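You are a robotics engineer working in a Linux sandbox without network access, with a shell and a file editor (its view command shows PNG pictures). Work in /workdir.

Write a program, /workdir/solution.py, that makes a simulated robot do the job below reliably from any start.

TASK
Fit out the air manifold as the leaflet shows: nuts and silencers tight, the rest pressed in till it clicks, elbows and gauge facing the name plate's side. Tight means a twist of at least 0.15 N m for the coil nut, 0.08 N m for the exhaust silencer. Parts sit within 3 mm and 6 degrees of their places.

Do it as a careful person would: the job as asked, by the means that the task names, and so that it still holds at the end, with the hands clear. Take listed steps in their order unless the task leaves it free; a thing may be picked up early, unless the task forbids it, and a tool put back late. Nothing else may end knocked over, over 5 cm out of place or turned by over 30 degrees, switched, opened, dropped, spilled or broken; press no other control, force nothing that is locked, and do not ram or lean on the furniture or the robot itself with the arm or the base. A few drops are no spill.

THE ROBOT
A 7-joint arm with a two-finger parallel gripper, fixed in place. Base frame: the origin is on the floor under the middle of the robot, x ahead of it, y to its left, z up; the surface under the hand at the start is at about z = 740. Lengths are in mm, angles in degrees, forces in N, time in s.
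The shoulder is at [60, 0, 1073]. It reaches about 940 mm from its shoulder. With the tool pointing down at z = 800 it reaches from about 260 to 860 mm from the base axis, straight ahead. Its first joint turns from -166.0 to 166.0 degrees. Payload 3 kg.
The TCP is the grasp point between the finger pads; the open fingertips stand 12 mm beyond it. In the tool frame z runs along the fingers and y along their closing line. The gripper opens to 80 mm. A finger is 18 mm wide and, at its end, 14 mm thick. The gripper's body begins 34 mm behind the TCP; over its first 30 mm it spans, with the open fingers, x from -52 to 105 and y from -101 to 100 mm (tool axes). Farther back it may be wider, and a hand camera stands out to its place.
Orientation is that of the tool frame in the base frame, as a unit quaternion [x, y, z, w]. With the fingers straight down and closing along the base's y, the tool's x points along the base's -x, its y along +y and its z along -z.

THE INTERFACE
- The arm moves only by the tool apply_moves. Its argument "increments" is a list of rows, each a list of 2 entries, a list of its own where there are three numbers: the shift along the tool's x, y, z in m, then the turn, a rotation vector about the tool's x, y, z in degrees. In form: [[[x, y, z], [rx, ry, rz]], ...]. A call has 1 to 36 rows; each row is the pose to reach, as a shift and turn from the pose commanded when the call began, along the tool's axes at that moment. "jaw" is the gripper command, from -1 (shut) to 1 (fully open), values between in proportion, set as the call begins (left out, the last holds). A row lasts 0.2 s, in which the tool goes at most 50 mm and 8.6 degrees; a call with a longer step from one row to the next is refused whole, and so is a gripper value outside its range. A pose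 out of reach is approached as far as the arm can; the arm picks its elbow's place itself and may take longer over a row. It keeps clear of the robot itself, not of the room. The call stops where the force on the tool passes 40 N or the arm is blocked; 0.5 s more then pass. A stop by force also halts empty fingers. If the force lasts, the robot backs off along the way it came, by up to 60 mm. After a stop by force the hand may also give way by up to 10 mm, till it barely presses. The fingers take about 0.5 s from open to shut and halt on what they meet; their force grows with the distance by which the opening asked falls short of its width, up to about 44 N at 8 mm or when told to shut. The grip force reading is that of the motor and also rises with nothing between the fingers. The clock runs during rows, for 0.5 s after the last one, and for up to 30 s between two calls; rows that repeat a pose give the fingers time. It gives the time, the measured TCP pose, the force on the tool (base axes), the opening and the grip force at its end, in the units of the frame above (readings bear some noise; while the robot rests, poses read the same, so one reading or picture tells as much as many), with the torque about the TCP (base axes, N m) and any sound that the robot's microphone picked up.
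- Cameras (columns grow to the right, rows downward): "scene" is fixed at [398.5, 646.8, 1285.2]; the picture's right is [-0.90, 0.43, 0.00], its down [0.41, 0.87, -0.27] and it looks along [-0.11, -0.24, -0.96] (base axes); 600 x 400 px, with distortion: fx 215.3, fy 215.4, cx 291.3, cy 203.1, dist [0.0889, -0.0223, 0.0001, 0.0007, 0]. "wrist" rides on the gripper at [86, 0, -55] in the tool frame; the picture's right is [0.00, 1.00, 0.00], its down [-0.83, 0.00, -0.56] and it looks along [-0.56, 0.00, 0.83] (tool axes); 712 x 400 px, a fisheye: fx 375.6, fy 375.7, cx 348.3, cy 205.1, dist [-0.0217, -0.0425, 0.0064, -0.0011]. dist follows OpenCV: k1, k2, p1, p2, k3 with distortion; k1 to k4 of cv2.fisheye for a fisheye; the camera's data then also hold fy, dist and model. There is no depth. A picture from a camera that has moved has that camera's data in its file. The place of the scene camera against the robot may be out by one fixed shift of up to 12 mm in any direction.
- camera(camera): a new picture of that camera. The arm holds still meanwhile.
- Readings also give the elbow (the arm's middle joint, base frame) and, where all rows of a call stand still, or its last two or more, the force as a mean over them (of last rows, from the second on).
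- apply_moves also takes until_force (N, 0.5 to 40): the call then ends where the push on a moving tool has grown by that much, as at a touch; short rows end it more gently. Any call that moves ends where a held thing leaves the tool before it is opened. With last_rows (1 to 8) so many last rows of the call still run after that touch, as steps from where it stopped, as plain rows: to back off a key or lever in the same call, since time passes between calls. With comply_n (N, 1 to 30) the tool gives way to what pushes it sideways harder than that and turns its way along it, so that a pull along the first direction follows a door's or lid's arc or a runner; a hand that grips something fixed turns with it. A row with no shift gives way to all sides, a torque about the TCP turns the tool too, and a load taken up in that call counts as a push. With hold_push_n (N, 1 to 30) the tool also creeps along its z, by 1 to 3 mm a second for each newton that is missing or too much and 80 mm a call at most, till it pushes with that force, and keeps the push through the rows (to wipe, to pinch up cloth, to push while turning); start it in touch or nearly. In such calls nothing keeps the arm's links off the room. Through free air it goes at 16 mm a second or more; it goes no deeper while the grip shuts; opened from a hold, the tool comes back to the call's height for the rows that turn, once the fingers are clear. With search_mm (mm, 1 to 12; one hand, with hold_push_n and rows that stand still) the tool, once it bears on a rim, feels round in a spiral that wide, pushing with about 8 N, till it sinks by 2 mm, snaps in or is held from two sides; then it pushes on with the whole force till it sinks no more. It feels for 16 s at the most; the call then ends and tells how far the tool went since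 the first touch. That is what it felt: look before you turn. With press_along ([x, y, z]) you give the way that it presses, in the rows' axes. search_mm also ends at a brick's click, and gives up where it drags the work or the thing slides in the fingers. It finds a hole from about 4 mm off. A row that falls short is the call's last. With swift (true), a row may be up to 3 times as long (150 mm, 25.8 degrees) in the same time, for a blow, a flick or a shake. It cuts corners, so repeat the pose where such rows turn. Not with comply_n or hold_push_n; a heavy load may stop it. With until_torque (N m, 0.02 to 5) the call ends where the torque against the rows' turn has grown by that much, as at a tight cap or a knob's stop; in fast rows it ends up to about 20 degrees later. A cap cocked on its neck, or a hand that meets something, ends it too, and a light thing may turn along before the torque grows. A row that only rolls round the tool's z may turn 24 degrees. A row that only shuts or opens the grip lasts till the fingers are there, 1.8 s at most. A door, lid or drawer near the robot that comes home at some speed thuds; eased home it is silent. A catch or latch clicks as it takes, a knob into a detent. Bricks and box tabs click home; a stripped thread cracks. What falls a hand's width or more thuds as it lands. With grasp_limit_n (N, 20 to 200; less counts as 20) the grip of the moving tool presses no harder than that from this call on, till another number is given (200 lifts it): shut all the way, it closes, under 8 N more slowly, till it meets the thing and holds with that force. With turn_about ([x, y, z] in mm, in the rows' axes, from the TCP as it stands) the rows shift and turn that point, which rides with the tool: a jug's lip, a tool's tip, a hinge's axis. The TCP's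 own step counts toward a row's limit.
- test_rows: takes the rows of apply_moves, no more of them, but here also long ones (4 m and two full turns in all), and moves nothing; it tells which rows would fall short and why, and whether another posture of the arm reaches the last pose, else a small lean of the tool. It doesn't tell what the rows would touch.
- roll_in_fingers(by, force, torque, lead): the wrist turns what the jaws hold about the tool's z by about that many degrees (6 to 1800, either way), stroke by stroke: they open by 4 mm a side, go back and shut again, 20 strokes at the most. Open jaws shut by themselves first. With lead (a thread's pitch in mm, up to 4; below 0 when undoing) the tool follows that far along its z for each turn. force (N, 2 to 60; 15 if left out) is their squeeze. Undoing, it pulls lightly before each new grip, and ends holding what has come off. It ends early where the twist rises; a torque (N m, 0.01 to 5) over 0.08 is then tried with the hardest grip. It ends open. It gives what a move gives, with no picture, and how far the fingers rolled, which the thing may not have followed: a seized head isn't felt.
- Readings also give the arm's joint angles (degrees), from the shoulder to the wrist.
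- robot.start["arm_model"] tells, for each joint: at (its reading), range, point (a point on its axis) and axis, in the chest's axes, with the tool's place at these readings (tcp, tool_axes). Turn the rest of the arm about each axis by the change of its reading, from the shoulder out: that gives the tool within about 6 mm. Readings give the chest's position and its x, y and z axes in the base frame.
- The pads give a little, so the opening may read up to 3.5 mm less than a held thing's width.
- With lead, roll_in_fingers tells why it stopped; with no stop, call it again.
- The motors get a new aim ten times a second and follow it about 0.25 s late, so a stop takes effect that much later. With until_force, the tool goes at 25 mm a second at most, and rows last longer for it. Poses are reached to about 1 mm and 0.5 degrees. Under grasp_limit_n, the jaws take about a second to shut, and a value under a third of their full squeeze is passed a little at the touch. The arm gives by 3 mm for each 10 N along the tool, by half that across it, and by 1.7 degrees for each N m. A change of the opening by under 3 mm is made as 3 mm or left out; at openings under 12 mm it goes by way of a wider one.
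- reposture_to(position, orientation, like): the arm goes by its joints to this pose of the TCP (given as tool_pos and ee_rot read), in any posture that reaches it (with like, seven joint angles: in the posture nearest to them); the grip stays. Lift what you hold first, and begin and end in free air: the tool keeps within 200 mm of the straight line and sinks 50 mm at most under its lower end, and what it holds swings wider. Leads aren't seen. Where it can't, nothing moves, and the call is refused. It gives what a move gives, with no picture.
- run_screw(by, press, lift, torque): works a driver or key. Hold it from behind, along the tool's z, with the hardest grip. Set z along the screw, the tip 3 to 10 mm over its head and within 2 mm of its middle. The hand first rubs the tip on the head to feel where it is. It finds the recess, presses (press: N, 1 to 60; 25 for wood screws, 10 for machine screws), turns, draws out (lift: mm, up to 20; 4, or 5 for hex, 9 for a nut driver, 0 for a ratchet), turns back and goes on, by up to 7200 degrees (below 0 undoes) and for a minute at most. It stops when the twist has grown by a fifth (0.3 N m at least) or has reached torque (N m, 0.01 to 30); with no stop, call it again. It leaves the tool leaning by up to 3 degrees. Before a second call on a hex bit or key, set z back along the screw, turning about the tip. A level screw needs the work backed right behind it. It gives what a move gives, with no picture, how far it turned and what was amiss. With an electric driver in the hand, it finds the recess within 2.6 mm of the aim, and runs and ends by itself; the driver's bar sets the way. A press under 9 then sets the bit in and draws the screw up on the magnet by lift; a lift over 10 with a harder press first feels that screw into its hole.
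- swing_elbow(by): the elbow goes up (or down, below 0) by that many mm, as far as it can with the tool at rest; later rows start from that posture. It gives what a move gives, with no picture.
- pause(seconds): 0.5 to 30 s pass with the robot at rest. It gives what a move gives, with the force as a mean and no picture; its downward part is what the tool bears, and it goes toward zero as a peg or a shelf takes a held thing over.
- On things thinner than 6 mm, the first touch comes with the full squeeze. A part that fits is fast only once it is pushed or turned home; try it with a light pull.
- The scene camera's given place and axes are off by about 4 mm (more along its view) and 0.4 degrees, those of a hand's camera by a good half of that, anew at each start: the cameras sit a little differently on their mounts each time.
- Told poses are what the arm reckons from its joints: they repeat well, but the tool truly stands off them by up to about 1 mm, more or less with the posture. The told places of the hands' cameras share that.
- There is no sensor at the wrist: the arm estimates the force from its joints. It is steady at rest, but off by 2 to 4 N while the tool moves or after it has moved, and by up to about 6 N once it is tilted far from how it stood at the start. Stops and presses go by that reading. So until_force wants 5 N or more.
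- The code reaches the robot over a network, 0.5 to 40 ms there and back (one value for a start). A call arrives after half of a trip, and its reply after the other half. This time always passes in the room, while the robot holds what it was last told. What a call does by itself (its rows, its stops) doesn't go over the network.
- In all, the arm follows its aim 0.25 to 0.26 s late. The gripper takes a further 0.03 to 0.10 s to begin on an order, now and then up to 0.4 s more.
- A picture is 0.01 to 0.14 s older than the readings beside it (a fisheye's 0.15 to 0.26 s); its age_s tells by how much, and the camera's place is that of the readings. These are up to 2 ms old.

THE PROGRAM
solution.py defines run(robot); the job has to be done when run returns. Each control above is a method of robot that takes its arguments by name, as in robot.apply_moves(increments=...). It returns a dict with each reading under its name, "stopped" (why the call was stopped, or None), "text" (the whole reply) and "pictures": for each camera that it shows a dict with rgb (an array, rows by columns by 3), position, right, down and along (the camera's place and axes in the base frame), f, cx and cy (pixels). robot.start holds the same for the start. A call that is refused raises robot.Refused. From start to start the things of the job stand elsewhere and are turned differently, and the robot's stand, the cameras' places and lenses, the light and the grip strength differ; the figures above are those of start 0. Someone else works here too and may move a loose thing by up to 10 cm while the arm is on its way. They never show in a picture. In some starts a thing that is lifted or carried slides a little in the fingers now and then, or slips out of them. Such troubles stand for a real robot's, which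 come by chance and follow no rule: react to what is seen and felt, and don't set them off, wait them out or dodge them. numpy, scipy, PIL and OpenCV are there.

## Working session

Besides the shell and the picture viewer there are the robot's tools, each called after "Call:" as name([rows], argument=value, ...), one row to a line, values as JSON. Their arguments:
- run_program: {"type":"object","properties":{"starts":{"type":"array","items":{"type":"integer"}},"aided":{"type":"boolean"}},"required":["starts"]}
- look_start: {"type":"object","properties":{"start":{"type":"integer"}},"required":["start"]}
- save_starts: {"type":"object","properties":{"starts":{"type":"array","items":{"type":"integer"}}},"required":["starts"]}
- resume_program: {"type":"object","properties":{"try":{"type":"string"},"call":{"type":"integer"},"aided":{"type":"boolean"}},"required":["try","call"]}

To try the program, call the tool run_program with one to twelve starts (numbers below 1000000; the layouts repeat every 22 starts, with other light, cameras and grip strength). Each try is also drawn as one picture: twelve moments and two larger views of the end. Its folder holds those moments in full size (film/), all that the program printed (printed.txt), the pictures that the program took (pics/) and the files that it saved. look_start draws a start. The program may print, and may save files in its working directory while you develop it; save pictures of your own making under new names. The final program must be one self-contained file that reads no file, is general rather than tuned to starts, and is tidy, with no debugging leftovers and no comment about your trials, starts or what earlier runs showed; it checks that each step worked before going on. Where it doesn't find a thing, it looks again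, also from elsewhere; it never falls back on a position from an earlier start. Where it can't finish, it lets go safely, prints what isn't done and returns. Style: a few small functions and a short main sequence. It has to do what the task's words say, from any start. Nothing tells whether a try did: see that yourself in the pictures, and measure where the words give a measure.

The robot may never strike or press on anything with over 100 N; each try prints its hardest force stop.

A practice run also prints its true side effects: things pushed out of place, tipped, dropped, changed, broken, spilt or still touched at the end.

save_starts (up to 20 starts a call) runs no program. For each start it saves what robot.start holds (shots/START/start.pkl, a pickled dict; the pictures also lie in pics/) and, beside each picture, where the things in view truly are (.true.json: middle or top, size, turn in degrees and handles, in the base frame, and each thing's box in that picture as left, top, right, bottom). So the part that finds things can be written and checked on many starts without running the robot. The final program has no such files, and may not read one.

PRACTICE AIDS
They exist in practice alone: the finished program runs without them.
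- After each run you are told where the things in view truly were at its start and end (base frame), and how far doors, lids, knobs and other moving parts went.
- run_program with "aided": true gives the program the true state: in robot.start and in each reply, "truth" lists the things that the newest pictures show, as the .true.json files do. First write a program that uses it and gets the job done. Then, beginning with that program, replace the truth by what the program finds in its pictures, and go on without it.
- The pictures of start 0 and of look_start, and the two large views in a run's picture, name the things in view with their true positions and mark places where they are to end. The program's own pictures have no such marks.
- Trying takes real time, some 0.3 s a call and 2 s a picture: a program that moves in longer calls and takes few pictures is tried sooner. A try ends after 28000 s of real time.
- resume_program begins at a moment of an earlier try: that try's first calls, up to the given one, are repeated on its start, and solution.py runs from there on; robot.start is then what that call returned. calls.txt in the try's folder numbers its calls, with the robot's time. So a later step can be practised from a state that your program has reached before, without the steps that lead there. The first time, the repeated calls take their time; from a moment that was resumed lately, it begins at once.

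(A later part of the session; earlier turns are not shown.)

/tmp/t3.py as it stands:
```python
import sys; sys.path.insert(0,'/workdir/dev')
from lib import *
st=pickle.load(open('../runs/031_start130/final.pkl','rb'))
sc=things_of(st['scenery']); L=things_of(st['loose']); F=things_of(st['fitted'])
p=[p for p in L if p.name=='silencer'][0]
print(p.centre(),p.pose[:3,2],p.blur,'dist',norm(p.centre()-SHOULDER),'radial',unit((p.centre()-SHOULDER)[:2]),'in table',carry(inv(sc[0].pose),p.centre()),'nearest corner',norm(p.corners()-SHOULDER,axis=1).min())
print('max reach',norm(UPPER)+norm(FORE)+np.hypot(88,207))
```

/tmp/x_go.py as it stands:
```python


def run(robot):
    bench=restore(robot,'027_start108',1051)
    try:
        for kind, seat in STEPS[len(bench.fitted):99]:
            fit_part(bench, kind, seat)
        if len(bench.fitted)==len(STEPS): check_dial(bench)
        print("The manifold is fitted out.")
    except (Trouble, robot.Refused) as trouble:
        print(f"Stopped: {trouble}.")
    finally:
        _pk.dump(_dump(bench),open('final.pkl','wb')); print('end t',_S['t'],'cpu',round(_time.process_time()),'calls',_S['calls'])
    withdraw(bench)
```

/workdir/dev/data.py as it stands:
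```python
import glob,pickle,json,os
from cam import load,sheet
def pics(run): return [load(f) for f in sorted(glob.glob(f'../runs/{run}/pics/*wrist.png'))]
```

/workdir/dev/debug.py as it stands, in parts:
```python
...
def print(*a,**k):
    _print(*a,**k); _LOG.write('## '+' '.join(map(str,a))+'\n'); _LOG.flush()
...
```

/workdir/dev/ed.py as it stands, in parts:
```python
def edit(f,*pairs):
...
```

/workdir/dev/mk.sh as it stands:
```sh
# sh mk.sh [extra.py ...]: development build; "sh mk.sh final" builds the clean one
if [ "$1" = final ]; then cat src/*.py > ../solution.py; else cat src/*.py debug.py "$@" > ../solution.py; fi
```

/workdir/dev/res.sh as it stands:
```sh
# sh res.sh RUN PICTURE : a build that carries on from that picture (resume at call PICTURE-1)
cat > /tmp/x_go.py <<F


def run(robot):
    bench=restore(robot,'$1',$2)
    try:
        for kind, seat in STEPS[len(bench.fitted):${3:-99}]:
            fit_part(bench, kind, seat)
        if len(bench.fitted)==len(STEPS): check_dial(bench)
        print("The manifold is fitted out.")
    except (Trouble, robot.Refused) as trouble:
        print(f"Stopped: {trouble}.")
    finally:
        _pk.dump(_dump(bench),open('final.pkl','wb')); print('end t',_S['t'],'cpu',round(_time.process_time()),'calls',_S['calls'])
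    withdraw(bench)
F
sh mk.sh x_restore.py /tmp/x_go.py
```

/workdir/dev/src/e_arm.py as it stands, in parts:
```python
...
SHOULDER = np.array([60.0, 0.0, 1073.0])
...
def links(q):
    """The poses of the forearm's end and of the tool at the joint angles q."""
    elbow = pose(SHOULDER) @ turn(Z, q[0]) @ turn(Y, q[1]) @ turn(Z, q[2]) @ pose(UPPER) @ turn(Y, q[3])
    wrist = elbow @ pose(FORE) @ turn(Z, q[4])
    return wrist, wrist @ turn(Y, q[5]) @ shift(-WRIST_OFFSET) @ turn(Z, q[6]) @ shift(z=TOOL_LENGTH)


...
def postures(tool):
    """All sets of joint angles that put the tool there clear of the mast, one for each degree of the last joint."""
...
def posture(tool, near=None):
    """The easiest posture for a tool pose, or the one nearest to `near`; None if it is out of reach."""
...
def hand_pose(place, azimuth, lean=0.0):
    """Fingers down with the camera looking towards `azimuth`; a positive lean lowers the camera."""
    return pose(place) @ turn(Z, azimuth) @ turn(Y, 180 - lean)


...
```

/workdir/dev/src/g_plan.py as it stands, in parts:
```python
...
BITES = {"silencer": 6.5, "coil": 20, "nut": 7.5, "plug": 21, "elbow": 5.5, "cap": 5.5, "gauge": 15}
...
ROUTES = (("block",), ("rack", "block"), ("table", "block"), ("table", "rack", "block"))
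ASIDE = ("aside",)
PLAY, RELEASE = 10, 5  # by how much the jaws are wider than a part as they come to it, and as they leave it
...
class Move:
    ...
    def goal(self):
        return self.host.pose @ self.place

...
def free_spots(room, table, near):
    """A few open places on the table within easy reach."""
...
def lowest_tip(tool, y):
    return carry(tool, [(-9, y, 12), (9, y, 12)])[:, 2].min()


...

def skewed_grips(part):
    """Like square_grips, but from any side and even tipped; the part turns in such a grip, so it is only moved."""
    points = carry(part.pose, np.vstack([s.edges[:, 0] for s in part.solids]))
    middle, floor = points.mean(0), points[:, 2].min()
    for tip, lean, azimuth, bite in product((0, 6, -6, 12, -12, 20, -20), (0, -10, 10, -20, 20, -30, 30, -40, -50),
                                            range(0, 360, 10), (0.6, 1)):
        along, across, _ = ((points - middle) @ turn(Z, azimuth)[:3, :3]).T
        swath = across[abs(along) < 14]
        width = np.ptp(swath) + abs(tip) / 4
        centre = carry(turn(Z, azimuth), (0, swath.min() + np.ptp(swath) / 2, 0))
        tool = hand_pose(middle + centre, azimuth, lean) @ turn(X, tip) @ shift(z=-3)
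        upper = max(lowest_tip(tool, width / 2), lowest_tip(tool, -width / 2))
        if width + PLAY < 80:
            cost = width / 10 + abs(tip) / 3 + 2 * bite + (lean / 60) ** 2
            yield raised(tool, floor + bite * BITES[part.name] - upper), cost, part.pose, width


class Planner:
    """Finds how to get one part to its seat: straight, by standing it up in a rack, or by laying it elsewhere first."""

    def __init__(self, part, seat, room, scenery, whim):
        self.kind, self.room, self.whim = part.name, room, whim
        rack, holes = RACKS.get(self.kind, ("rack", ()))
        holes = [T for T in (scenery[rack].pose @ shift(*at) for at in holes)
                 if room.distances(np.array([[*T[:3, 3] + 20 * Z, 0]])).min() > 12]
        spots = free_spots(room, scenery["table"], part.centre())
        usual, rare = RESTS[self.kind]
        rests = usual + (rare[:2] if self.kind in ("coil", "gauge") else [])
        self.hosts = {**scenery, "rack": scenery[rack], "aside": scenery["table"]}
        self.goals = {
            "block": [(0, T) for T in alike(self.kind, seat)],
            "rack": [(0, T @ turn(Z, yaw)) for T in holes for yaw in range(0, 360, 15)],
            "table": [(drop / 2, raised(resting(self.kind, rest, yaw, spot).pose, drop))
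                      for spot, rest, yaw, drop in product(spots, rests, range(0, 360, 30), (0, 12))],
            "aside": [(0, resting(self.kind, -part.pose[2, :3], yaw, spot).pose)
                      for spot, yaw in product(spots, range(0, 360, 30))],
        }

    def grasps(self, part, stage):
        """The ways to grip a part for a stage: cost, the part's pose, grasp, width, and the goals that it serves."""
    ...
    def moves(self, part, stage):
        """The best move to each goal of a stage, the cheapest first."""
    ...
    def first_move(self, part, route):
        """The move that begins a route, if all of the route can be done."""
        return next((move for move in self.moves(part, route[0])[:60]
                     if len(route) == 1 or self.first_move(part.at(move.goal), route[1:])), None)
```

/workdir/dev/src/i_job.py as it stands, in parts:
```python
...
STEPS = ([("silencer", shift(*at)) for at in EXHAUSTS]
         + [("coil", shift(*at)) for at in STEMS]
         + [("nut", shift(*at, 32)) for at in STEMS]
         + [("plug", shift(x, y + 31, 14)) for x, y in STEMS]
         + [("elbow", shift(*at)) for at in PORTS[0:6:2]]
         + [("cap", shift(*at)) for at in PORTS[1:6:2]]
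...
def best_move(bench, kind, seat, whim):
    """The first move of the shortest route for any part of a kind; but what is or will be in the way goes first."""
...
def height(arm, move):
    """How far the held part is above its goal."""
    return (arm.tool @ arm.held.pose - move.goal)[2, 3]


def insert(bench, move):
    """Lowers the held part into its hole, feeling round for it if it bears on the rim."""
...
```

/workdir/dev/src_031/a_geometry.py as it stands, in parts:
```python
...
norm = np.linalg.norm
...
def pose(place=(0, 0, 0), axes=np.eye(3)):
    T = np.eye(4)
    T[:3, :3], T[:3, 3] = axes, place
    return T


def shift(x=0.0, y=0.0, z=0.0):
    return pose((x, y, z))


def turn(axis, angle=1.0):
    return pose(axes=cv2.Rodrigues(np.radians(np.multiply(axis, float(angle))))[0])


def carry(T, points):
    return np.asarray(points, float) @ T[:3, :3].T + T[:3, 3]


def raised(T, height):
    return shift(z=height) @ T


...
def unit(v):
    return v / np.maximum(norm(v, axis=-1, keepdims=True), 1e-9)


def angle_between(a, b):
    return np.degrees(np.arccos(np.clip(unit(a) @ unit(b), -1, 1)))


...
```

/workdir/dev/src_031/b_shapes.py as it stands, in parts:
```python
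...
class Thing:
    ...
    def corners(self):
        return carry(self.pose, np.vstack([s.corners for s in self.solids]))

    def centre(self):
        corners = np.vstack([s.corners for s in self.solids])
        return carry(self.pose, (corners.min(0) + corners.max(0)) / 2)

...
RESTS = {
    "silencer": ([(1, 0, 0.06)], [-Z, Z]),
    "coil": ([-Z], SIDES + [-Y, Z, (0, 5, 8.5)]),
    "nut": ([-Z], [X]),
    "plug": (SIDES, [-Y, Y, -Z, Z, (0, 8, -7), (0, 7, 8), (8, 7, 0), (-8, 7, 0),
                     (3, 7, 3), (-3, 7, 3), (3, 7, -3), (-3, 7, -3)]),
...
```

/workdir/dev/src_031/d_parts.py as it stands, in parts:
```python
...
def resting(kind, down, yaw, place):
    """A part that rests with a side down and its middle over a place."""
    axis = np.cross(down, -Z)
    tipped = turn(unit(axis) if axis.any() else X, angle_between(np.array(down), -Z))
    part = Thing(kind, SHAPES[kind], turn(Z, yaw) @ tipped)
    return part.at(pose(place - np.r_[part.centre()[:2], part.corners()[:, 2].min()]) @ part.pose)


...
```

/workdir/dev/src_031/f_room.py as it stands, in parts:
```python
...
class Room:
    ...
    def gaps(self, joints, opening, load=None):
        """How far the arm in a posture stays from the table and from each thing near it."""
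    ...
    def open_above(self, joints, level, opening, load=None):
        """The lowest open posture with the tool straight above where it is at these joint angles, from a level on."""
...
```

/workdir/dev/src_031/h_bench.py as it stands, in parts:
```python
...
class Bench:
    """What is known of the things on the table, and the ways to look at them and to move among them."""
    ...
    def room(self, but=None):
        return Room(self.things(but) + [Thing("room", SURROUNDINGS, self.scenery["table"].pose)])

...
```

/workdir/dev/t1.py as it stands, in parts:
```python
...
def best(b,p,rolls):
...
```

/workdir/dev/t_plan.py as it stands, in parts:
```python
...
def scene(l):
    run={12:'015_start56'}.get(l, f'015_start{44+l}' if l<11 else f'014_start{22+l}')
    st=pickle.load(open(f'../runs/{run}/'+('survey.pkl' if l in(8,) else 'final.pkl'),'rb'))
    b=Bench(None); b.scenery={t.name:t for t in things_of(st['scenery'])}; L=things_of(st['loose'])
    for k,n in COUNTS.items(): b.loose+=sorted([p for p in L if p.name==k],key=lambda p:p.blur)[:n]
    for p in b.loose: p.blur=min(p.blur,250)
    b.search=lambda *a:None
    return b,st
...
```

```bash
cd /workdir/dev && cat > t_rests.py <<'E'
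from lib import *
from t_plan import scene
b,st=scene(int(sys.argv[1]) if len(sys.argv)>1 else 3)
for kind,(usual,rare) in RESTS.items():
    seat=b.scenery['block'].pose@[s for k,s in STEPS if k==kind][0]
    keep=b.loose; old=[p for p in b.loose if p.name==kind]
    b.loose=[p for p in keep if p.name!=kind]
    spot=free_spots(b.room(),b.scenery['table'],old[0].centre())[0]
    for rest in usual+rare:
        out=[]
        for yaw in (10,130):
            p=resting(kind,np.array(rest,float),yaw,spot); p.blur=200; b.loose.append(p); t=time.process_time()
            pl=Planner(p,seat,b.room(p),b.scenery,lambda:0)
            r=next((r for r in ROUTES+(ASIDE,) if pl.first_move(p,r)),None)
            m=r and pl.first_move(p,r)
            out.append(f"{'>'.join(r) if r else None} tip {angle_between(m.goal[2,:3],p.pose[2,:3]) if m else 0:.0f} ({time.process_time()-t:.1f}s)"); b.loose.remove(p)
        print(kind,np.round(rest,1).tolist(),out,flush=True)
    b.loose=keep
E
python3 t_rests.py 3; grep -n "slipped\|MOVE cap\|Trying" ../runs/031_start128/log.txt | head -40
```

```text
silencer [1.0, 0.0, 0.1] ['rack>block tip 93 (0.5s)', 'table>rack>block tip 0 (1.0s)']
silencer [-0.0, -0.0, -1.0] ['block tip 0 (0.1s)', 'block tip 0 (0.1s)']
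silencer [0.0, 0.0, 1.0] ['table>rack>block tip 87 (2.3s)', 'table>rack>block tip 87 (2.4s)']
coil [-0.0, -0.0, -1.0] ['block tip 0 (0.1s)', 'block tip 0 (0.1s)']
coil [1, 0, 0] ['table>block tip 90 (1.9s)', 'table>block tip 90 (1.9s)']
coil [-1, 0, 0] ['table>block tip 90 (1.8s)', 'table>block tip 90 (1.9s)']
coil [-0.0, -1.0, -0.0] ['table>block tip 90 (1.3s)', 'table>block tip 90 (1.1s)']
coil [0.0, 0.0, 1.0] ['table>block tip 90 (2.0s)', 'table>block tip 90 (2.4s)']
coil [0.0, 5.0, 8.5] ['aside tip 0 (0.8s)', 'aside tip 0 (0.8s)']
nut [-0.0, -0.0, -1.0] ['block tip 0 (0.1s)', 'block tip 0 (0.2s)']
nut [1.0, 0.0, 0.0] ['table>block tip 90 (1.2s)', 'aside tip 0 (1.4s)']
plug [1, 0, 0] ['table>rack>block tip 0 (1.3s)', 'rack>block tip 90 (0.8s)']
plug [-1, 0, 0] ['rack>block tip 90 (0.8s)', 'rack>block tip 90 (0.8s)']
plug [-0.0, -1.0, -0.0] ['rack>block tip 90 (0.8s)', 'rack>block tip 90 (0.7s)']
plug [0.0, 1.0, 0.0] ['rack>block tip 90 (0.9s)', 'rack>block tip 90 (0.9s)']
plug [-0.0, -0.0, -1.0] ['block tip 0 (0.0s)', 'block tip 0 (0.0s)']
plug [0.0, 0.0, 1.0] ['table>rack>block tip 90 (2.8s)', 'table>rack>block tip 90 (3.1s)']
plug [0, 8, -7] ['rack>block tip 49 (0.9s)', 'rack>block tip 49 (0.6s)']
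plug [0, 7, 8] ['aside tip 0 (0.8s)', 'aside tip 0 (0.8s)']
plug [8, 7, 0] ['table>rack>block tip 41 (2.4s)', 'table>rack>block tip 41 (2.0s)']
plug [-8, 7, 0] ['table>rack>block tip 41 (2.6s)', 'table>rack>block tip 41 (2.4s)']
plug [3, 7, 3] ['aside tip 0 (0.8s)', 'aside tip 0 (0.8s)']
plug [-3, 7, 3] ['aside tip 0 (0.8s)', 'aside tip 0 (0.8s)']
plug [3, 7, -3] ['aside tip 0 (0.8s)', 'aside tip 0 (0.8s)']
plug [-3, 7, -3] ['aside tip 0 (0.8s)', 'aside tip 0 (0.8s)']
elbow [1, 0, 0] ['table>rack>block tip 0 (1.8s)', 'rack>block tip 90 (1.8s)']
elbow [-1, 0, 0] ['rack>block tip 90 (1.7s)', 'rack>block tip 90 (1.7s)']
elbow [-0.0, -0.0, -1.0] ['block tip 0 (0.0s)', 'block tip 0 (0.0s)']
elbow [0.0, 0.0, 1.0] ['None tip 0 (1.6s)', 'None tip 0 (1.6s)']
elbow [0.0, 1.0, 0.0] ['rack>block tip 90 (1.5s)', 'rack>block tip 90 (1.7s)']
cap [1.0, 0.0, 0.0] ['rack>block tip 90 (3.4s)', 'table>rack>block tip 0 (4.7s)']
cap [-0.0, -0.0, -1.0] ['block tip 0 (0.2s)', 'block tip 0 (0.3s)']
cap [0.0, 0.0, 1.0] ['None tip 0 (1.9s)', 'None tip 0 (2.0s)']
gauge [-0.0, -1.0, -0.0] ['rack>block tip 90 (2.0s)', 'rack>block tip 90 (2.1s)']
gauge [0.0, 1.0, 0.0] ['rack>block tip 90 (2.1s)', 'rack>block tip 90 (2.0s)']
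gauge [5, 0, -2] ['rack>block tip 68 (2.5s)', 'rack>block tip 68 (2.3s)']
gauge [-5, 0, -2] ['rack>block tip 68 (2.0s)', 'rack>block tip 68 (2.1s)']
gauge [5, 0, 0] ['rack>block tip 90 (2.0s)', 'rack>block tip 90 (1.6s)']
gauge [-5, 0, 0] ['rack>block tip 90 (1.9s)', 'rack>block tip 90 (2.3s)']
gauge [5.0, 0.0, 2.5] ['table>rack>block tip 48 (3.6s)', 'table>rack>block tip 48 (3.1s)']
gauge [-5.0, 0.0, 2.5] ['table>rack>block tip 48 (2.8s)', 'table>rack>block tip 48 (3.4s)']
gauge [5, 0, 6] ['table>rack>block tip 72 (2.8s)', 'table>rack>block tip 72 (2.9s)']
gauge [-5, 0, 6] ['table>rack>block tip 72 (2.7s)', 'table>rack>block tip 72 (2.8s)']
gauge [5, 0, 15] ['table>rack>block tip 93 (3.2s)', 'aside tip 0 (1.5s)']
gauge [-5, 0, 15] ['table>rack>block tip 93 (2.9s)', 'table>rack>block tip 93 (3.1s)']
gauge [0.0, 0.0, 1.0] ['table>rack>block tip 90 (3.8s)', 'table>rack>block tip 90 (3.9s)']
838:## Trying again: the elbow slipped out of the fingers.
1057:## MOVE cap [240.9 529.7 747.1] -> rack [262.  631.7 759.9] w 14 lean 20 -70 cost 9.3 cpu 341
1069:## Trying again: the cap slipped out of the fingers.
1075:## MOVE cap [238.3 530.4 747.1] -> rack [262.  631.7 759.9] w 14 lean 20 -70 cost 9.4 cpu 359
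1097:## MOVE cap [262.  631.9 761. ] -> block [482.5 342.  773.9] w 14 lean 0 0 cost 8.5 cpu 362
1129:## MOVE cap [229.8 450.2 747.1] -> rack [327.  626.3 759.9] w 14 lean -50 40 cost 8.7 cpu 373
1156:## MOVE cap [326.9 626.4 761.4] -> block [504.7 402.4 774.1] w 14 lean 0 0 cost 8.6 cpu 376
1186:## MOVE cap [337.4 483.1 747.1] -> table [105.6 549.8 747.1] w 14 lean 0 0 cost 9.5 cpu 386
1200:## Trying again: the cap slipped out of the fingers.
1209:## MOVE cap [214.3 563.8 755.1] -> table [ 91.5 565.  756.1] w 13.892935108542687 lean 0 0 cost 5.3 cpu 400
1229:## MOVE cap [ 91.5 564.9 755.1] -> table [105.6 550.8 756.1] w 13.850163083071049 lean 0 0 cost 5.3 cpu 420
1249:## MOVE cap [105.6 551.3 755.1] -> table [105.6 550.8 756.1] w 13.862671114907453 lean 0 0 cost 5.4 cpu 431
1270:## MOVE cap [106.3 550.8 755.1] -> table [105.6 550.8 756.1] w 13.857367955134736 lean 0 0 cost 5.4 cpu 443
1290:## MOVE cap [105.3 549.6 755.1] -> table [105.6 550.8 756.1] w 13.84491415314691 lean 0 0 cost 5.3 cpu 455
1310:## MOVE cap [105.4 550.7 755.1] -> table [105.6 550.8 756.1] w 13.874040346157784 lean 0 0 cost 5.3 cpu 475
1330:## MOVE cap [106.2 550.4 755.1] -> table [162.  494.1 756.1] w 13.85998723151938 lean 0 0 cost 5.4 cpu 486
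1350:## MOVE cap [162.4 494.9 755.1] -> table [218.4 437.3 756.1] w 13.964484597786463 lean -10 -10 cost 5.4 cpu 508
1370:## MOVE cap [218.2 437.5 755.1] -> table [218.4 437.3 756.1] w 13.925455362401692 lean -10 -10 cost 5.4 cpu 521
1390:## MOVE cap [218.1 437.2 755.1] -> table [162.  494.1 756.1] w 13.975043991054394 lean -10 -10 cost 5.4 cpu 541
1410:## MOVE cap [161.1 494.4 755.1] -> table [105.6 550.8 756.1] w 13.932866749477313 lean -10 -10 cost 5.4 cpu 557
1430:## MOVE cap [105.2 550.5 755.1] -> table [218.4 437.3 756.1] w 13.872017139863118 lean 0 0 cost 5.4 cpu 577
1450:## MOVE cap [219.1 437.7 755.1] -> table [218.4 437.3 756.1] w 13.927410793097412 lean -10 -10 cost 5.4 cpu 592
1470:## MOVE cap [218.2 436.3 755.1] -> table [162.  494.1 756.1] w 13.971279120531541 lean -10 -10 cost 5.6 cpu 612
1490:## MOVE cap [161.3 494.3 755.1] -> table [162.  494.1 756.1] w 13.925841402416012 lean -10 -10 cost 5.4 cpu 624
1510:## MOVE cap [162.  494.3 755.1] -> table [303.2 408.8 756.1] w 13.964209749981677 lean -10 -10 cost 5.5 cpu 643
1530:## MOVE cap [303.  408.3 755.1] -> table [176.2 508.2 756.1] w 13.99381011600816 lean 0 0 cost 5.5 cpu 661
1550:## MOVE cap [175.3 508.  755.1] -> table [176.2 508.2 756.1] w 13.855345837258206 lean 0 0 cost 5.5 cpu 682
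1570:## MOVE cap [175.5 508.7 755.1] -> table [105.6 550.8 756.1] w 13.866671086471936 lean 0 0 cost 5.4 cpu 693
1590:## MOVE cap [104.6 550.6 755.1] -> table [105.6 550.8 756.1] w 13.865708239770107 lean 0 0 cost 5.4 cpu 711
1610:## MOVE cap [105.6 550.6 755.1] -> table [105.6 550.8 756.1] w 13.863665770622845 lean 0 0 cost 5.3 cpu 729
1631:## MOVE cap [105.4 551.4 755.1] -> table [105.6 550.8 756.1] w 13.858612792773355 lean 0 0 cost 5.5 cpu 747
1652:## MOVE cap [104.8 550.7 755.1] -> table [105.6 550.8 756.1] w 13.87647264152745 lean 0 0 cost 5.3 cpu 759
1672:## MOVE cap [105.2 550.4 755.1] -> table [105.6 550.8 756.1] w 13.86044356445161 lean 0 0 cost 5.3 cpu 772
1692:## MOVE cap [105.6 550.8 755.1] -> table [105.6 550.8 756.1] w 13.867092089207766 lean 0 0 cost 5.4 cpu 784
1712:## MOVE cap [105.5 550.8 755.1] -> table [162.  494.1 756.1] w 13.871200398014096 lean 0 0 cost 5.4 cpu 804
1732:## MOVE cap [161.6 493.8 755.1] -> table [162.  494.1 756.1] w 13.867930267644683 lean -10 -10 cost 5.4 cpu 825
1738:## Trying again: the cap does not lie as it did.
1739:## MOVE cap [161.9 494.2 755.1] -> table [105.6 550.8 756.1] w 13.843522983218298 lean -10 -10 cost 5.4 cpu 830
1758:## MOVE cap [104.3 550.4 755.1] -> table [162.  494.1 756.1] w 13.849075348297163 lean 0 0 cost 5.4 cpu 852
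1778:## MOVE cap [162.1 493.3 755.1] -> table [105.6 550.8 756.1] w 13.955491257609602 lean -10 -10 cost 5.4 cpu 872
```

```bash
cd /workdir/dev && cat src/a_geometry.py && cat > /tmp/t4.py <<'E'
import sys; sys.path.insert(0,'/workdir/dev')
from lib import *
from t_plan import scene
b,st=scene(3); kind='cap'
seat=b.scenery['block'].pose@[s for k,s in STEPS if k==kind][0]
old=[p for p in b.loose if p.name==kind]; b.loose=[p for p in b.loose if p.name!=kind]
spot=free_spots(b.room(),b.scenery['table'],old[0].centre())[0]
p=resting(kind,np.array(Z,float),10,spot); p.blur=200; print(p.pose, p.corners()[:,2].min())
pl=Planner(p,seat,b.room(p),b.scenery,lambda:0)
for stage in('table','aside'):
    g=list(islice(pl.grasps(p,stage),400)); print(stage,len(g),len(pl.goals[stage]),len(pl.moves(p,stage)))
print(pl.goals['aside'][0])
E
python3 /tmp/t4.py
```

```text
"""Fits out the air manifold in the leaflet's order.

Lengths are in mm, angles in degrees; a pose is a 4 x 4 matrix in the base frame.
"""
from collections import Counter
from dataclasses import dataclass, replace
from itertools import islice, product
from operator import attrgetter, itemgetter

import cv2
import numpy as np
from scipy.spatial import ConvexHull
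from scipy.spatial.transform import Rotation

# ---------------------------------------------------------------- poses

X, Y, Z = np.eye(3)
norm = np.linalg.norm
inv = np.linalg.inv
first, cost_of = itemgetter(0), attrgetter("cost")


def pose(place=(0, 0, 0), axes=np.eye(3)):
    T = np.eye(4)
    T[:3, :3], T[:3, 3] = axes, place
    return T


def shift(x=0.0, y=0.0, z=0.0):
    return pose((x, y, z))


def turn(axis, angle=1.0):
    return pose(axes=cv2.Rodrigues(np.radians(np.multiply(axis, float(angle))))[0])


def carry(T, points):
    return np.asarray(points, float) @ T[:3, :3].T + T[:3, 3]


def raised(T, height):
    return shift(z=height) @ T


def nudged(T, twist):
    """T shifted by twist[:3] and turned about its own origin by twist[3:]."""
    return pose(T[:3, 3] + twist[:3], (turn(twist[3:]) @ T)[:3, :3])


def twist_between(A, B):
    rotation = Rotation.from_matrix(B[:3, :3] @ A[:3, :3].T)
    return np.r_[B[:3, 3] - A[:3, 3], rotation.as_rotvec(degrees=True)]


def heading(v):
    return np.degrees(np.arctan2(v[1], v[0]))


def unit(v):
    return v / np.maximum(norm(v, axis=-1, keepdims=True), 1e-9)


def angle_between(a, b):
    return np.degrees(np.arccos(np.clip(unit(a) @ unit(b), -1, 1)))


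def wrapped(angle):
    return (angle + 180) % 360 - 180


[[  1.    0.2   0.   -8.2]
 [  0.2  -1.   -0.  655.5]
 [  0.    0.   -1.  756. ]
 [  0.    0.    0.    1. ]] 740.0375402300199
table 400 96 0
aside 0 48 0
(0, array([[  1. ,   0. ,   0. ,  -8.2],
       [  0. ,   1. ,  -0. , 655.5],
       [  0. ,   0. ,   1. , 754. ],
       [  0. ,   0. ,   0. ,   1. ]]))
```

```bash
cd /workdir/dev && cat >> /tmp/t4.py <<'E'
g=list(islice(pl.grasps(p,'table'),400))
for c,src,gr,w,serves in g[:40:2]:
    T=src@gr; best=[]
    for k,(e,goal) in enumerate(pl.goals['table']):
        if serves[k] and e>0:
            G=goal@gr; q=posture(G)
            if q is not None: best.append(pl.room.gaps(q,w+5)[0])
    print(round(c,1),np.round(gr[:3,3],1),np.round(gr[:3,2],2),len(best),np.round(max(best),1) if best else None)
E
python3 /tmp/t4.py | tail -20
```

```text
7.6 [-1.   0.  -0.4] [ 0.3 -0.   0.9] 26 -12.7
9.6 [-1.   0.  -0.4] [ 0.3 -0.   0.9] 26 -12.7
6.0 [-1.   0.  -0.4] [ 0.3 -0.   0.9] 26 -12.7
3.8 [-1.   0.  -0.4] [ 0.3 -0.   0.9] 20 -65.5
7.5 [-1.3  0.  -0.7] [ 0.4 -0.   0.9] 22 -57.4
4.3 [-1.5  0.  -0.9] [ 0.5 -0.   0.9] 22 -48.7
3.3 [-1.   0.  -0.4] [ 0.3 -0.   0.9] 20 -65.5
5.5 [-1.3  0.  -0.7] [ 0.4 -0.   0.9] 22 -57.4
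6.9 [-1.9 -0.  -1. ] [ 0.6 -0.   0.8] 28 -29.9
3.5 [-1.5  0.  -0.9] [ 0.5 -0.   0.9] 22 -48.7
3.2 [-1.  -0.  -0.4] [ 0.3 -0.   0.9] 20 -65.5
6.1 [-1.7 -0.  -1. ] [ 0.6 -0.   0.8] 25 -39.5
5.3 [-1.3 -0.  -0.7] [ 0.4 -0.   0.9] 22 -57.4
4.9 [-2.1  0.  -0.8] [0.7 0.  0.7] 31 -19.8
3.6 [-1.7 -0.  -1. ] [0.6 0.  0.8] 25 -39.5
3.3 [-1.3 -0.  -0.7] [ 0.4 -0.   0.9] 22 -57.4
6.9 [-2.1  0.  -0.8] [0.7 0.  0.7] 31 -19.8
5.6 [-1.7 -0.  -1. ] [0.6 0.  0.8] 25 -39.5
5.3 [-1.3 -0.  -0.7] [ 0.4 -0.   0.9] 22 -57.4
4.5 [-2.1 -0.  -0.8] [ 0.7 -0.   0.7] 31 -19.8
```

```bash
cd /workdir/dev && cat > /tmp/e1.py <<'E'
import sys; sys.path.insert(0,'/workdir/dev')
from ed import edit
edit('d_parts.py',("unit(axis) if axis.any() else X","unit(axis) if norm(axis) > 1e-6 else X"))
edit('g_plan.py',
(('def skewed_grips(part):','class Planner:'),'''def skewed_grips(part):
    """Like square_grips, but from any side, tipped, or by its near end; a part turns in these, so it is only moved."""
    points = carry(part.pose, np.vstack([s.edges[:, 0] for s in part.solids]))
    middle, floor = points.mean(0), points[:, 2].min()
    leans, tips = (0, -10, 10, -20, 20, -30, 30, -40, -50), (0, 6, -6, 12, -12, 20, -20)
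    for (short, tip), lean, azimuth, bite in product([*product([0], tips), (0.4, 0), (0.7, 0)], leans,
                                                     range(0, 360, 10), (0.6, 1)):
        along, across, _ = ((points - middle) @ turn(Z, azimuth)[:3, :3]).T
        swath = across[abs(along - short * along.min()) < 14]
        width = np.ptp(swath) + abs(tip) / 4
        centre = carry(turn(Z, azimuth), (short * along.min(), swath.min() + np.ptp(swath) / 2, 0))
        tool = hand_pose(middle + centre, azimuth, lean) @ turn(X, tip) @ shift(z=-3)
        upper = max(lowest_tip(tool, width / 2), lowest_tip(tool, -width / 2))
        if width + PLAY < 80:
            cost = width / 10 + abs(tip) / 3 + 12 * short + 2 * bite + (lean / 60) ** 2
            yield raised(tool, floor + bite * BITES[part.name] - upper), cost, part.pose, width


def ways_aside(part):
    """How a part may be put aside: cost, side down, height. One that rests oddly is tipped, so that it falls over."""
    down = -part.pose[2, :3]
    if any(angle_between(down, np.array(rest)) < 10 for rest in RESTS[part.name][0]):
        return [(0, down, 0)]
    return [(10, down, 0)] + [(0, -(turn(X, 50) @ turn(Z, yaw) @ part.pose)[2, :3], 6) for yaw in range(0, 360, 60)]


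'''),
('''            "aside": [(0, resting(self.kind, -part.pose[2, :3], yaw, spot).pose)
                      for spot, yaw in product(spots, range(0, 360, 30))],
''','''            "aside": [(cost, raised(resting(self.kind, down, yaw, spot).pose, drop))
                      for spot, (cost, down, drop), yaw in product(spots, ways_aside(part), range(0, 360, 30))],
'''))
E
cat ed.py; python3 /tmp/e1.py; sed -n '/^def ways_aside/,/^class Planner/p' src/g_plan.py; head -20 lib.py
```

```text
def edit(f,*pairs):
    s=open('/workdir/dev/src/'+f).read()
    for a,b in pairs:
        if isinstance(a,tuple):
            i=s.index(a[0]); a=s[i:s.index(a[1],i) if a[1] else None]
        assert s.count(a)==1,(f,a)
        s=s.replace(a,b)
    open('/workdir/dev/src/'+f,'w').write(s)
def ways_aside(part):
    """How a part may be put aside: cost, side down, height. One that rests oddly is tipped, so that it falls over."""
    down = -part.pose[2, :3]
    if any(angle_between(down, np.array(rest)) < 10 for rest in RESTS[part.name][0]):
        return [(0, down, 0)]
    return [(10, down, 0)] + [(0, -(turn(X, 50) @ turn(Z, yaw) @ part.pose)[2, :3], 6) for yaw in range(0, 360, 60)]


class Planner:
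import sys,time,glob as _g
for f in sorted(_g.glob('/workdir/dev/src/*.py')): exec(compile(open(f).read(),f,'exec'))
from data import *
np.set_printoptions(precision=1,suppress=True,linewidth=200)
def overlay(v,things,others=(),k=1,gamma=.7,color=(0,255,0)):
    im=cv2.resize((255*(v.rgb/255)**gamma).astype(np.uint8),None,fx=k,fy=k,interpolation=cv2.INTER_CUBIC)
    for t in things:
        P,_=outline(v,t,[o for o in others if o is not t])
        for p in (v.project(P)+.5)*k-.5: cv2.circle(im,(int(round(p[0])),int(round(p[1]))),0,color,-1)
    return im
def crop(v,t,others=(),size=200,half=None):
    P,_=outline(v,t,[o for o in others if o is not t]); px=v.project(P); cs=v.project(t.corners()); c=(cs.max(0)+cs.min(0))/2; h=half or (cs.max(0)-cs.min(0)).max()/2+10; s=size/2/h
    im=cv2.warpAffine((255*(v.rgb/255)**.65).astype(np.uint8),np.array([[s,0,size/2-s*c[0]],[0,s,size/2-s*c[1]]]),(size,size),flags=cv2.INTER_CUBIC)
    for p in (px-c)*s+size/2: cv2.circle(im,(int(round(p[0])),int(round(p[1]))),0,(0,255,0),-1)
    return im
def load_scene(run):
    tint,fix,poses=pickle.load(open(f'/tmp/scene_{run}.pkl','rb'))
    return [View(p,0,fix,tint) for p in pics(run)[1:]],[Thing(n,SCENERY[n],T) for n,T in poses.items()]
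KIND={'solenoid coil':'coil','coil nut':'nut','coil plug':'plug','elbow fitting':'elbow','blanking cap':'cap'}
def truth(s):
```

```bash
cd /workdir/dev && (python3 t_rests.py 3 | grep "aside\|None") & cd /workdir/dev; cat >> /tmp/t3.py <<'E'
b=Bench(None); b.scenery={t.name:t for t in sc}; b.loose=L; b.fitted=F
t=time.process_time()
m=best_move(b,'silencer',b.scenery['block'].pose@STEPS[len(F)][1],0)
print(time.process_time()-t)
if m:
    T=m.source@m.grasp; print(m.part.name,m.host.name,m.cost,m.width,T,norm(T[:3,3]-SHOULDER),posture(T),m.grasp)
    print(links(b.room().open_above(posture(T),T[2,3]+35,m.width+40))[1])
E
python3 /tmp/t3.py; wait; sed -n 1195,1210p ../runs/031_start128/log.txt
```

```text
[183.3 890.3 748.3] [-0.7  0.7 -0.1] 215.7628334573281 dist 955.5933835426576 radial [0.1 1. ] in table [-480.8   73.1    8.3] nearest corner 941.5468858320155
max reach 944.2830810521552
1.8120913610000002
coil [0.0, 5.0, 8.5] ['aside tip 50 (17.2s)', 'aside tip 50 (16.7s)']
nut [1.0, 0.0, 0.0] ['table>block tip 90 (1.2s)', 'aside tip 50 (30.5s)']
plug [0, 7, 8] ['aside tip 50 (13.9s)', 'aside tip 50 (12.7s)']
plug [3, 7, 3] ['aside tip 50 (11.4s)', 'aside tip 50 (14.5s)']
plug [-3, 7, 3] ['aside tip 50 (14.7s)', 'aside tip 50 (12.7s)']
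plug [3, 7, -3] ['aside tip 50 (14.8s)', 'aside tip 50 (14.3s)']
plug [-3, 7, -3] ['aside tip 50 (14.5s)', 'aside tip 50 (11.3s)']
elbow [0.0, 0.0, 1.0] ['aside tip 50 (41.0s)', 'aside tip 50 (40.9s)']
cap [0.0, 0.0, 1.0] ['aside tip 50 (29.5s)', 'aside tip 50 (28.4s)']
gauge [5, 0, 15] ['table>rack>block tip 93 (3.7s)', 'aside tip 50 (26.7s)']
949 t2504.8 move<take<take [333.3, 493.2, 754.4] F[0.3, -0.9, 2.0] gap 23.6 q7 -49 joints allow a turn about the tool's z of: [210.0, -200.0]
950 t2505.7 move<grip<take [333.3, 493.2, 754.4] F[0.2, -0.8, 1.9] gap 12.5 q7 -49 joints allow a turn about the tool's z of: [210.0, -200.0]
951 t2506.9 move<go_straight<travel [332.8, 493.2, 803.9] F[0.4, -0.4, -1.7] gap 12.5 q7 -49 joints allow a turn about the tool's z of: [210.0, -200.0]
## POSTURE [ 57.3  28.5   3.5 123.8  -3.2  27.7 -49.1] -> [ 85.9  29.   -0.5 123.6   0.5  27.4  -5. ] got [ 73.9  28.9   2.3 123.6  -2.6  27.7 -20.9]
952 t2508.5 reposture<<genexpr><swing [192.6, 547.8, 801.1] F[-2.0, 0.3, -0.6] gap 0.0 q7 -21 stopped: the held thing left the tool; the commanded pose is now the measured one
## Trying again: the cap slipped out of the fingers.
953 t2509.8 move<grip<travel [199.3, 545.9, 801.2] F[0.6, -1.0, -0.3] gap 80.2 q7 -21 joints allow a turn about the tool's z of: [170.0, -220.0]
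954 t2511.9 reposture<<genexpr><swing [203.9, 592.2, 886.0] F[0.2, -1.4, -2.1] gap 80.2 q7 12 
955 t2512.9 _picture<look<look_down_at [203.8, 592.2, 885.8] F[0.0, -1.4, -1.9] gap 80.2 q7 12 
## picture 956 look_down_at
##   found cap [214.6 563.3 755.1] [-0.  0. -1.]
957 t2520.1 reposture<<genexpr><swing [244.9, 589.1, 861.0] F[-0.1, -0.4, -1.0] gap 80.2 q7 22 
958 t2521.1 _picture<look<look_down_at [244.9, 589.2, 861.2] F[-0.2, -0.2, -0.8] gap 80.2 q7 22 
## picture 959 look_down_at
## MOVE cap [214.3 563.8 755.1] -> table [ 91.5 565.  756.1] w 13.892935108542687 lean 0 0 cost 5.3 cpu 400
960 t2528.2 move<grip<travel [245.0, 589.2, 860.8] F[0.6, -0.2, -1.3] gap 54.0 q7 22 joints allow a turn about the tool's z of: [100.0, -260.0]
```

```bash
cd /workdir/dev && cat > /tmp/t5.py <<'E'
exec(open('/tmp/t3.py').read().split('t=time')[0])
room=b.room(p)
G=sorted(skewed_grips(p),key=lambda g:norm(g[0][:3,3]-SHOULDER))
n=0
for T,c,_,w in G:
    q=posture(T)
    if q is not None:
        print(round(norm(T[:3,3]-SHOULDER),1),round(c,1),round(w,1),q,room.gaps(q,w+PLAY)); n+=1
        if n>10: break
for T,c,_,w in G[:8]: print(round(norm(T[:3,3]-SHOULDER),1),T[:3,3],T[:3,2].round(2).tolist(),len(postures(T)))
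for lean in range(-70,-29,5):
    for r in np.arange(950,850,-1.):
        T=hand_pose((60+r*.137,r*.9906,761),82,lean)
        q=posture(T)
        if q is not None: print(lean,r,norm(T[:3,3]-SHOULDER),q,room.gaps(q,30)); break
E
python3 /tmp/t5.py
```

```text
[183.3 890.3 748.3] [-0.7  0.7 -0.1] 215.7628334573281 dist 955.5933835426576 radial [0.1 1. ] in table [-480.8   73.1    8.3] nearest corner 941.5468858320155
max reach 944.2830810521552
940.4 [183.6 878.6 761.4] [0.0, 0.5, -0.87] 0
940.5 [181.3 879.1 761.4] [0.09, 0.49, -0.87] 0
940.5 [187.1 878.3 761.4] [-0.09, 0.49, -0.87] 0
941.0 [183.6 879.1 760.9] [0.0, 0.34, -0.94] 0
941.1 [181.4 879.5 760.9] [0.06, 0.34, -0.94] 0
941.1 [187.1 878.7 760.9] [-0.06, 0.34, -0.94] 0
941.2 [183.6 878.6 758.8] [0.0, 0.5, -0.87] 0
941.3 [179.5 880.2 761.4] [0.17, 0.47, -0.87] 0
```

```bash
cd /workdir/dev && sed -i 's/short \* along.min()/short * along.max()/g' src/g_plan.py && sed -i 's/,82,lean/,262,lean/' /tmp/t5.py && python3 /tmp/t5.py; python3 /tmp/t3.py
```

```text
[183.3 890.3 748.3] [-0.7  0.7 -0.1] 215.7628334573281 dist 955.5933835426576 radial [0.1 1. ] in table [-480.8   73.1    8.3] nearest corner 941.5468858320155
max reach 944.2830810521552
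939.7 14.0 28.9 [  73.2   90.2   20.4   38.9  -14.3    3.9 -192. ] [  6.6 148.7  67.2  91.8 141.2 130.2 190.7 179.7 100.8  97.7   0.1  74.7  93.7 102.7  87.3  87.5  88.3  85.8 118.5  76.9  80.1  70.7  58.   44.   72.2  82.9  84.1  61.7 129.6 125.9  76.8]
939.8 14.3 32.2 [  82.5   88.7   -2.5   39.    -6.5    2.3 -170. ] [  6.6 161.8  92.7 103.1 165.3 166.3 215.9 216.9 119.2 120.2   5.8 101.5 118.8 124.  102.7 113.1 113.9  98.9 138.5  89.5  93.1  64.8  52.1  38.1  76.2  84.3  86.8  79.4 129.8 119.7  61.3]
939.9 13.6 25.3 [ 87.8  91.3 -15.7  29.4  71.   20.1 115. ] [  6.6 135.4  79.6  80.1 190.6 190.5 245.  246.  132.7 133.7  -5.2  77.   76.1  79.9 225.3 225.9 109.9 115.6 133.3 116.8 177.8 125.7 135.9  52.5  53.9  56.9  40.7  40.9  48.4  43.9  70.2  73.4  94.9]
940.0 13.7 28.9 [  77.4   88.9   12.    33.5   -4.3   18.7 -193. ] [  6.6 151.8  97.1 102.9 158.1 147.1 202.1 191.1 109.1 110.1  14.1 100.7 115.4 120.6 100.9 111.6 118.3  97.1 129.9  85.9  89.1  73.7  60.9  56.1  85.9  95.3  96.1  89.1 138.5 128.3  72.1]
940.1 14.1 32.2 [  81.9   88.2    0.4   34.3   -5.1   17.6 -174. ] [  6.6 166.1 114.5 112.8 163.9 164.9 212.2 213.2 122.  123.   15.2 118.8 125.1 130.2 112.1 122.7 135.7 108.2 144.   99.2 105.6  65.8  53.1  55.  100.1 102.6 103.4 101.3 134.7 137.9  57.4]
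940.6 13.2 28.9 [  73.6   91.    20.4   37.6  -13.1    4.3 -193. ] [  4.  148.7  63.2  91.6 137.4 130.  186.5 175.5 100.3  98.9  -3.3  70.4  89.4  98.4  83.4  83.6  84.4  86.  119.1  78.8  82.   69.4  56.6  42.6  68.7  79.4  82.5  58.2 127.4 121.7  76.8]
940.6 14.5 33.9 [  86.7   89.2  -15.5   37.1  -18.7    6.8 -139. ] [  6.6 173.  132.7 128.5 182.4 183.3 238.9 239.9 137.2 138.2   7.6 118.  137.  145.5 125.8 136.5 153.9 122.  163.1 106.  116.2  71.9  59.2  45.2  89.6  96.6 116.6  92.8 146.6 146.2  47.9]
940.7 13.5 32.2 [  82.4   89.7   -2.4   37.6   -6.7    2.8 -170. ] [  4.  160.5  89.3 102.8 164.8 165.8 215.2 216.2 118.3 119.3   3.7  97.8 116.8 123.4 102.4 109.7 110.5  98.6 138.   89.5  93.1  64.8  52.1  38.1  73.2  82.9  86.5  76.4 129.6 119.5  61.3]
940.8 12.9 28.9 [  77.6   90.5   12.4   30.9   -4.8   19.7 -193. ] [  4.  151.8  92.8 102.5 151.2 143.8 194.  188.3 107.8 108.8  12.7  95.5 114.5 119.6 100.6 111.2 114.   96.7 129.4  83.1  86.3  73.7  60.9  53.5  82.8  93.5  94.3  85.6 137.6 127.5  72.1]
940.9 13.3 32.2 [  82.4   89.5   -0.9   32.2   -2.7   18.3 -175. ] [  4.  166.1 109.6 112.1 166.6 167.6 215.1 216.1 120.7 121.7  12.7 113.2 123.7 128.8 111.8 122.5 130.8 108.  144.2  98.2 101.4  64.4  51.7  52.3  98.2  98.4  99.2  99.9 129.8 133.   57.4]
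941.5 13.7 33.9 [  86.8   90.2  -16.    35.7  -17.1    7.2 -140. ] [  4.  172.2 127.9 124.8 183.  183.9 239.3 240.3 137.1 134.2   7.6 113.4 132.4 141.4 124.9 135.5 149.1 121.  162.2 105.9 116.2  70.6  57.8  43.8  89.5  96.5 115.2  92.7 144.  145.2  47.9]
939.7 [183.6 877.8 761.2] [0.0, 0.77, -0.64] 45
939.8 [181.1 878.3 761.2] [0.13, 0.75, -0.64] 58
939.9 [187.3 877.5 761.2] [-0.13, 0.75, -0.64] 1
940.0 [183.6 878.2 761.5] [0.0, 0.64, -0.77] 29
940.1 [181.2 878.7 761.5] [0.11, 0.63, -0.77] 33
940.1 [187.2 877.9 761.5] [-0.11, 0.63, -0.77] 0
940.4 [183.6 878.6 761.4] [0.0, 0.5, -0.87] 0
940.5 [181.3 879.1 761.4] [0.09, 0.49, -0.87] 0
-70 862.0 916.7500319082842 [  83.6   95.4   -5.    39.5    0.5  -24.8 -175. ] [-45.6 158.3  53.4  51.2 159.4 160.4 221.4 222.4  98.5  99.5 -59.8  53.   54.5  63.5  64.5  71.5  84.6  67.7 125.8  77.1  82.2  57.7  46.   35.4  31.3  42.8  49.1  22.3  72.7  68.8  85.5]
-65 874.0 928.0430032748267 [  82.8   95.4   -3.9   36.    -2.   -16.5 -174. ] [-25.8 156.5  59.3  66.8 160.6 161.6 216.9 217.9 102.7 103.7 -46.3  58.   67.5  76.6  65.8  72.8  92.8  69.  124.4  76.4  86.7  59.1  47.3  37.1  42.2  52.9  60.2  33.   92.1  88.3  76.7]
-60 883.0 936.5242778278841 [  82.    95.8   -0.8   32.1   -2.2   -7.9 -177. ] [ -6.6 157.2  63.8  76.5 160.  158.  212.4 213.4 104.5 105.5 -27.   59.9  74.4  83.4  68.9  75.9  95.9  72.1 125.   84.2  94.5  57.2  44.5  31.5  47.1  57.8  67.7  38.7 103.5 106.7  69.7]
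-55 888.0 941.2402620393159 [  81.8   94.5    0.2   31.4   -2.2   -0.9 -178. ] [  5.4 156.2  68.9  91.1 162.7 157.6 211.5 212.5 108.2 108.4  -7.7  68.4  87.4  96.4  81.3  81.5  98.6  84.5 126.1  88.9  96.1  59.2  46.5  32.5  55.3  66.   76.9  49.3 116.5 112.8  65. ]
-50 890.0 943.1274754008601 [  81.6   92.3    1.    32.5   -3.     5.2 -178. ] [  6.4 160.1  78.1 101.1 162.  163.  210.3 211.3 112.6 113.6   6.2  84.4 103.4 112.4  98.3  98.5 100.5  97.5 134.5  92.   95.4  62.1  49.3  35.3  65.4  76.1  83.1  67.2 126.5 116.4  62. ]
-45 890.0 943.1274754008601 [  81.8   90.8    0.7   32.3   -1.6   11.9 -179. ] [  6.2 162.8  92.5 106.  163.5 164.5 211.7 212.7 115.7 116.7  12.3  97.4 116.4 123.3 106.  112.9 113.7 102.2 139.2  93.3  96.5  63.3  50.6  36.6  79.9  83.4  87.4  83.1 127.4 117.3  60.1]
-40 888.0 941.2402620393159 [  81.7   90.2    1.2   30.8   -2.1   19.1 -179. ] [  6.  163.3 106.4 110.5 162.9 163.9 210.7 211.7 117.9 118.9  14.8 109.3 121.7 126.9 110.  120.6 127.6 106.2 141.6  95.7  98.9  65.9  53.1  54.2  95.7  95.9  96.7  98.9 129.7 129.8  59.4]
-35 883.0 936.5242778278841 [  81.6   88.1    1.5   32.    -2.4   24.9 -179. ] [  6.  163.5 121.9 121.8 166.4 163.6 210.3 211.3 122.  121.9  15.5 124.1 125.4 130.5 113.4 124.  141.7 115.2 144.1 100.6 110.9  67.8  68.2  71.2 105.5 112.2 113.  104.3 142.1 145.3  60.5]
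-30 876.0 929.9268878182629 [  81.4   86.4    1.8   32.7   -2.7   31.  -179. ] [  6.1 163.5 135.5 136.9 177.8 166.8 218.6 210.7 135.3 124.3  15.3 130.6 128.3 136.1 127.1 127.3 144.6 130.3 158.2 102.4 112.7  81.2  84.4  87.4 109.5 116.5 128.1 108.3 156.2 156.8  62.7]
[183.3 890.3 748.3] [-0.7  0.7 -0.1] 215.7628334573281 dist 955.5933835426576 radial [0.1 1. ] in table [-480.8   73.1    8.3] nearest corner 941.5468858320155
max reach 944.2830810521552
2.066877206
silencer table 17.691177618353947 32.2286889872555 [[  0.1   1.    0.1 181.2]
 [  0.8  -0.2   0.6 878.7]
 [  0.6   0.   -0.8 761.5]
 [  0.    0.    0.    1. ]] 940.0688190766539 [  81.9   88.2    0.4   34.3   -5.1   17.6 -174. ] [[ -0.7   0.    0.7 -12.8]
 [ -0.6  -0.6  -0.5   9.7]
 [  0.4  -0.8   0.4   4. ]
 [  0.    0.    0.    1. ]]
[[  0.1   1.    0.1 181.2]
 [  0.8  -0.2   0.6 878.7]
 [  0.6   0.   -0.8 806.5]
 [  0.    0.    0.    1. ]]
```

```bash
cd /workdir/dev && grep -n "^## picture 15[0-9]\|^## picture 14[0-9]" ../runs/031_start130/log.txt; cat x_restore.py; sh res.sh 031_start130 156 2
```

```text
167:## picture 142 seat_part
174:## picture 147 look_down_at
179:## picture 151 take
188:## picture 156 take


def restore(robot,run,n):
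    st=_pk.load(open(f'/workdir/runs/{run}/v{n:04d}.pkl','rb'))['state']
    th=lambda rows:[Thing(n,SHAPES.get(n) or SCENERY["leaflet's room" if n=='leaflet' else n],T,b) for n,T,b in rows]
    _S['calls']=n-1
    bench=Bench(Arm(robot))
    bench.scenery={t.name:t for t in th(st['scenery'])}; bench.fitted=th(st['fitted']); bench.loose=th(st['loose'])
    for t in bench.fitted+bench.loose:
        if t.blur==0 or t in bench.fitted: t.host=min((bench.scenery[n] for n in SLABS),key=lambda h:norm(h.pose[:3,3]-t.pose[:3,3])) if t in bench.loose else bench.scenery['block']
    bench.arm.held=(th(st['held'])+[None])[0]
    bench.fix,bench.tint,bench.spots,bench.doubt=st['fix'],st['tint'],st['spots'],st['doubt']
    return bench
```

Call:
resume_program(try="031_start130", call=155)

```text
start 130: the program ran to its end; ended at 475 s after 26 calls; force stops 0; side effects: none; picture: runs/032_start130/film.png
truly, at the start (base frame, mm): manifold block middle [340.0, 329.0, 777.0], turned 136.0 degrees; solenoid coil middle [748.0, 111.0, 756.0], turned 19.0 degrees; solenoid coil middle [701.0, 42.0, 756.0], turned 104.0 degrees; solenoid coil middle [603.0, 208.0, 756.0], turned -133.0 degrees; coil nut middle [386.0, 449.0, 746.0], turned -94.0 degrees; coil plug middle [458.0, 484.0, 753.0], turned -114.0 degrees; elbow fitting middle [168.0, 510.0, 747.0], turned -82.0 degrees; blanking cap middle [370.0, 574.0, 747.0], turned -92.0 degrees; coil nut middle [593.0, 141.0, 746.0], turned -170.0 degrees; coil plug middle [603.0, 455.0, 753.0], turned 43.0 degrees; elbow fitting middle [328.0, 481.0, 747.0], turned -32.0 degrees; blanking cap middle [481.0, 596.0, 747.0], turned -113.0 degrees; coil nut middle [839.0, 242.0, 746.0], turned 129.0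 degrees; coil plug middle [476.0, 95.0, 753.0], turned -88.0 degrees; elbow fitting middle [103.0, 847.0, 747.0], turned -35.0 degrees; blanking cap middle [64.0, 483.0, 747.0], turned -4.0 degrees
truly, at the end (base frame, mm): manifold block middle [339.0, 328.0, 777.0], turned 136.0 degrees; solenoid coil middle [748.0, 111.0, 756.0], turned 19.0 degrees; solenoid coil middle [701.0, 42.0, 756.0], turned 104.0 degrees; solenoid coil middle [603.0, 208.0, 756.0], turned -133.0 degrees; coil nut middle [386.0, 449.0, 746.0], turned -94.0 degrees; coil plug middle [458.0, 484.0, 753.0], turned -114.0 degrees; elbow fitting middle [168.0, 510.0, 747.0], turned -82.0 degrees; blanking cap middle [370.0, 574.0, 747.0], turned -92.0 degrees; coil nut middle [593.0, 141.0, 746.0], turned -170.0 degrees; coil plug middle [603.0, 455.0, 753.0], turned 43.0 degrees; elbow fitting middle [328.0, 481.0, 747.0], turned -32.0 degrees; blanking cap middle [481.0, 596.0, 747.0], turned -113.0 degrees; coil nut middle [839.0, 242.0, 746.0], turned 129.0 degrees; coil plug middle [476.0, 95.0, 753.0], turned -88.0 degrees; elbow fitting middle [95.0, 579.0, 747.0], turned 174.0 degrees; blanking cap middle [64.0, 483.0, 747.0], turned -4.0 degrees
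Trying again: the silencer was not gripped as meant.
Trying again: no silencer can be brought to its seat.
Trying again: no silencer can be brought to its seat.
Trying again: no silencer can be brought to its seat.
Trying again: no silencer can be brought to its seat.
Trying again: no silencer can be brought to its seat.
Trying again: no silencer can be brought to its seat.
Trying again: no silencer can be brought to its seat.
Trying again: no silencer can be brought to its seat.
Trying again: no silencer can be brought to its seat.
Trying again: no silencer can be brought to its seat.
Trying again: no silencer can be brought to its seat.
Stopped: the silencer could not be fitted.
end t 453.9 cpu 37 calls 181
```

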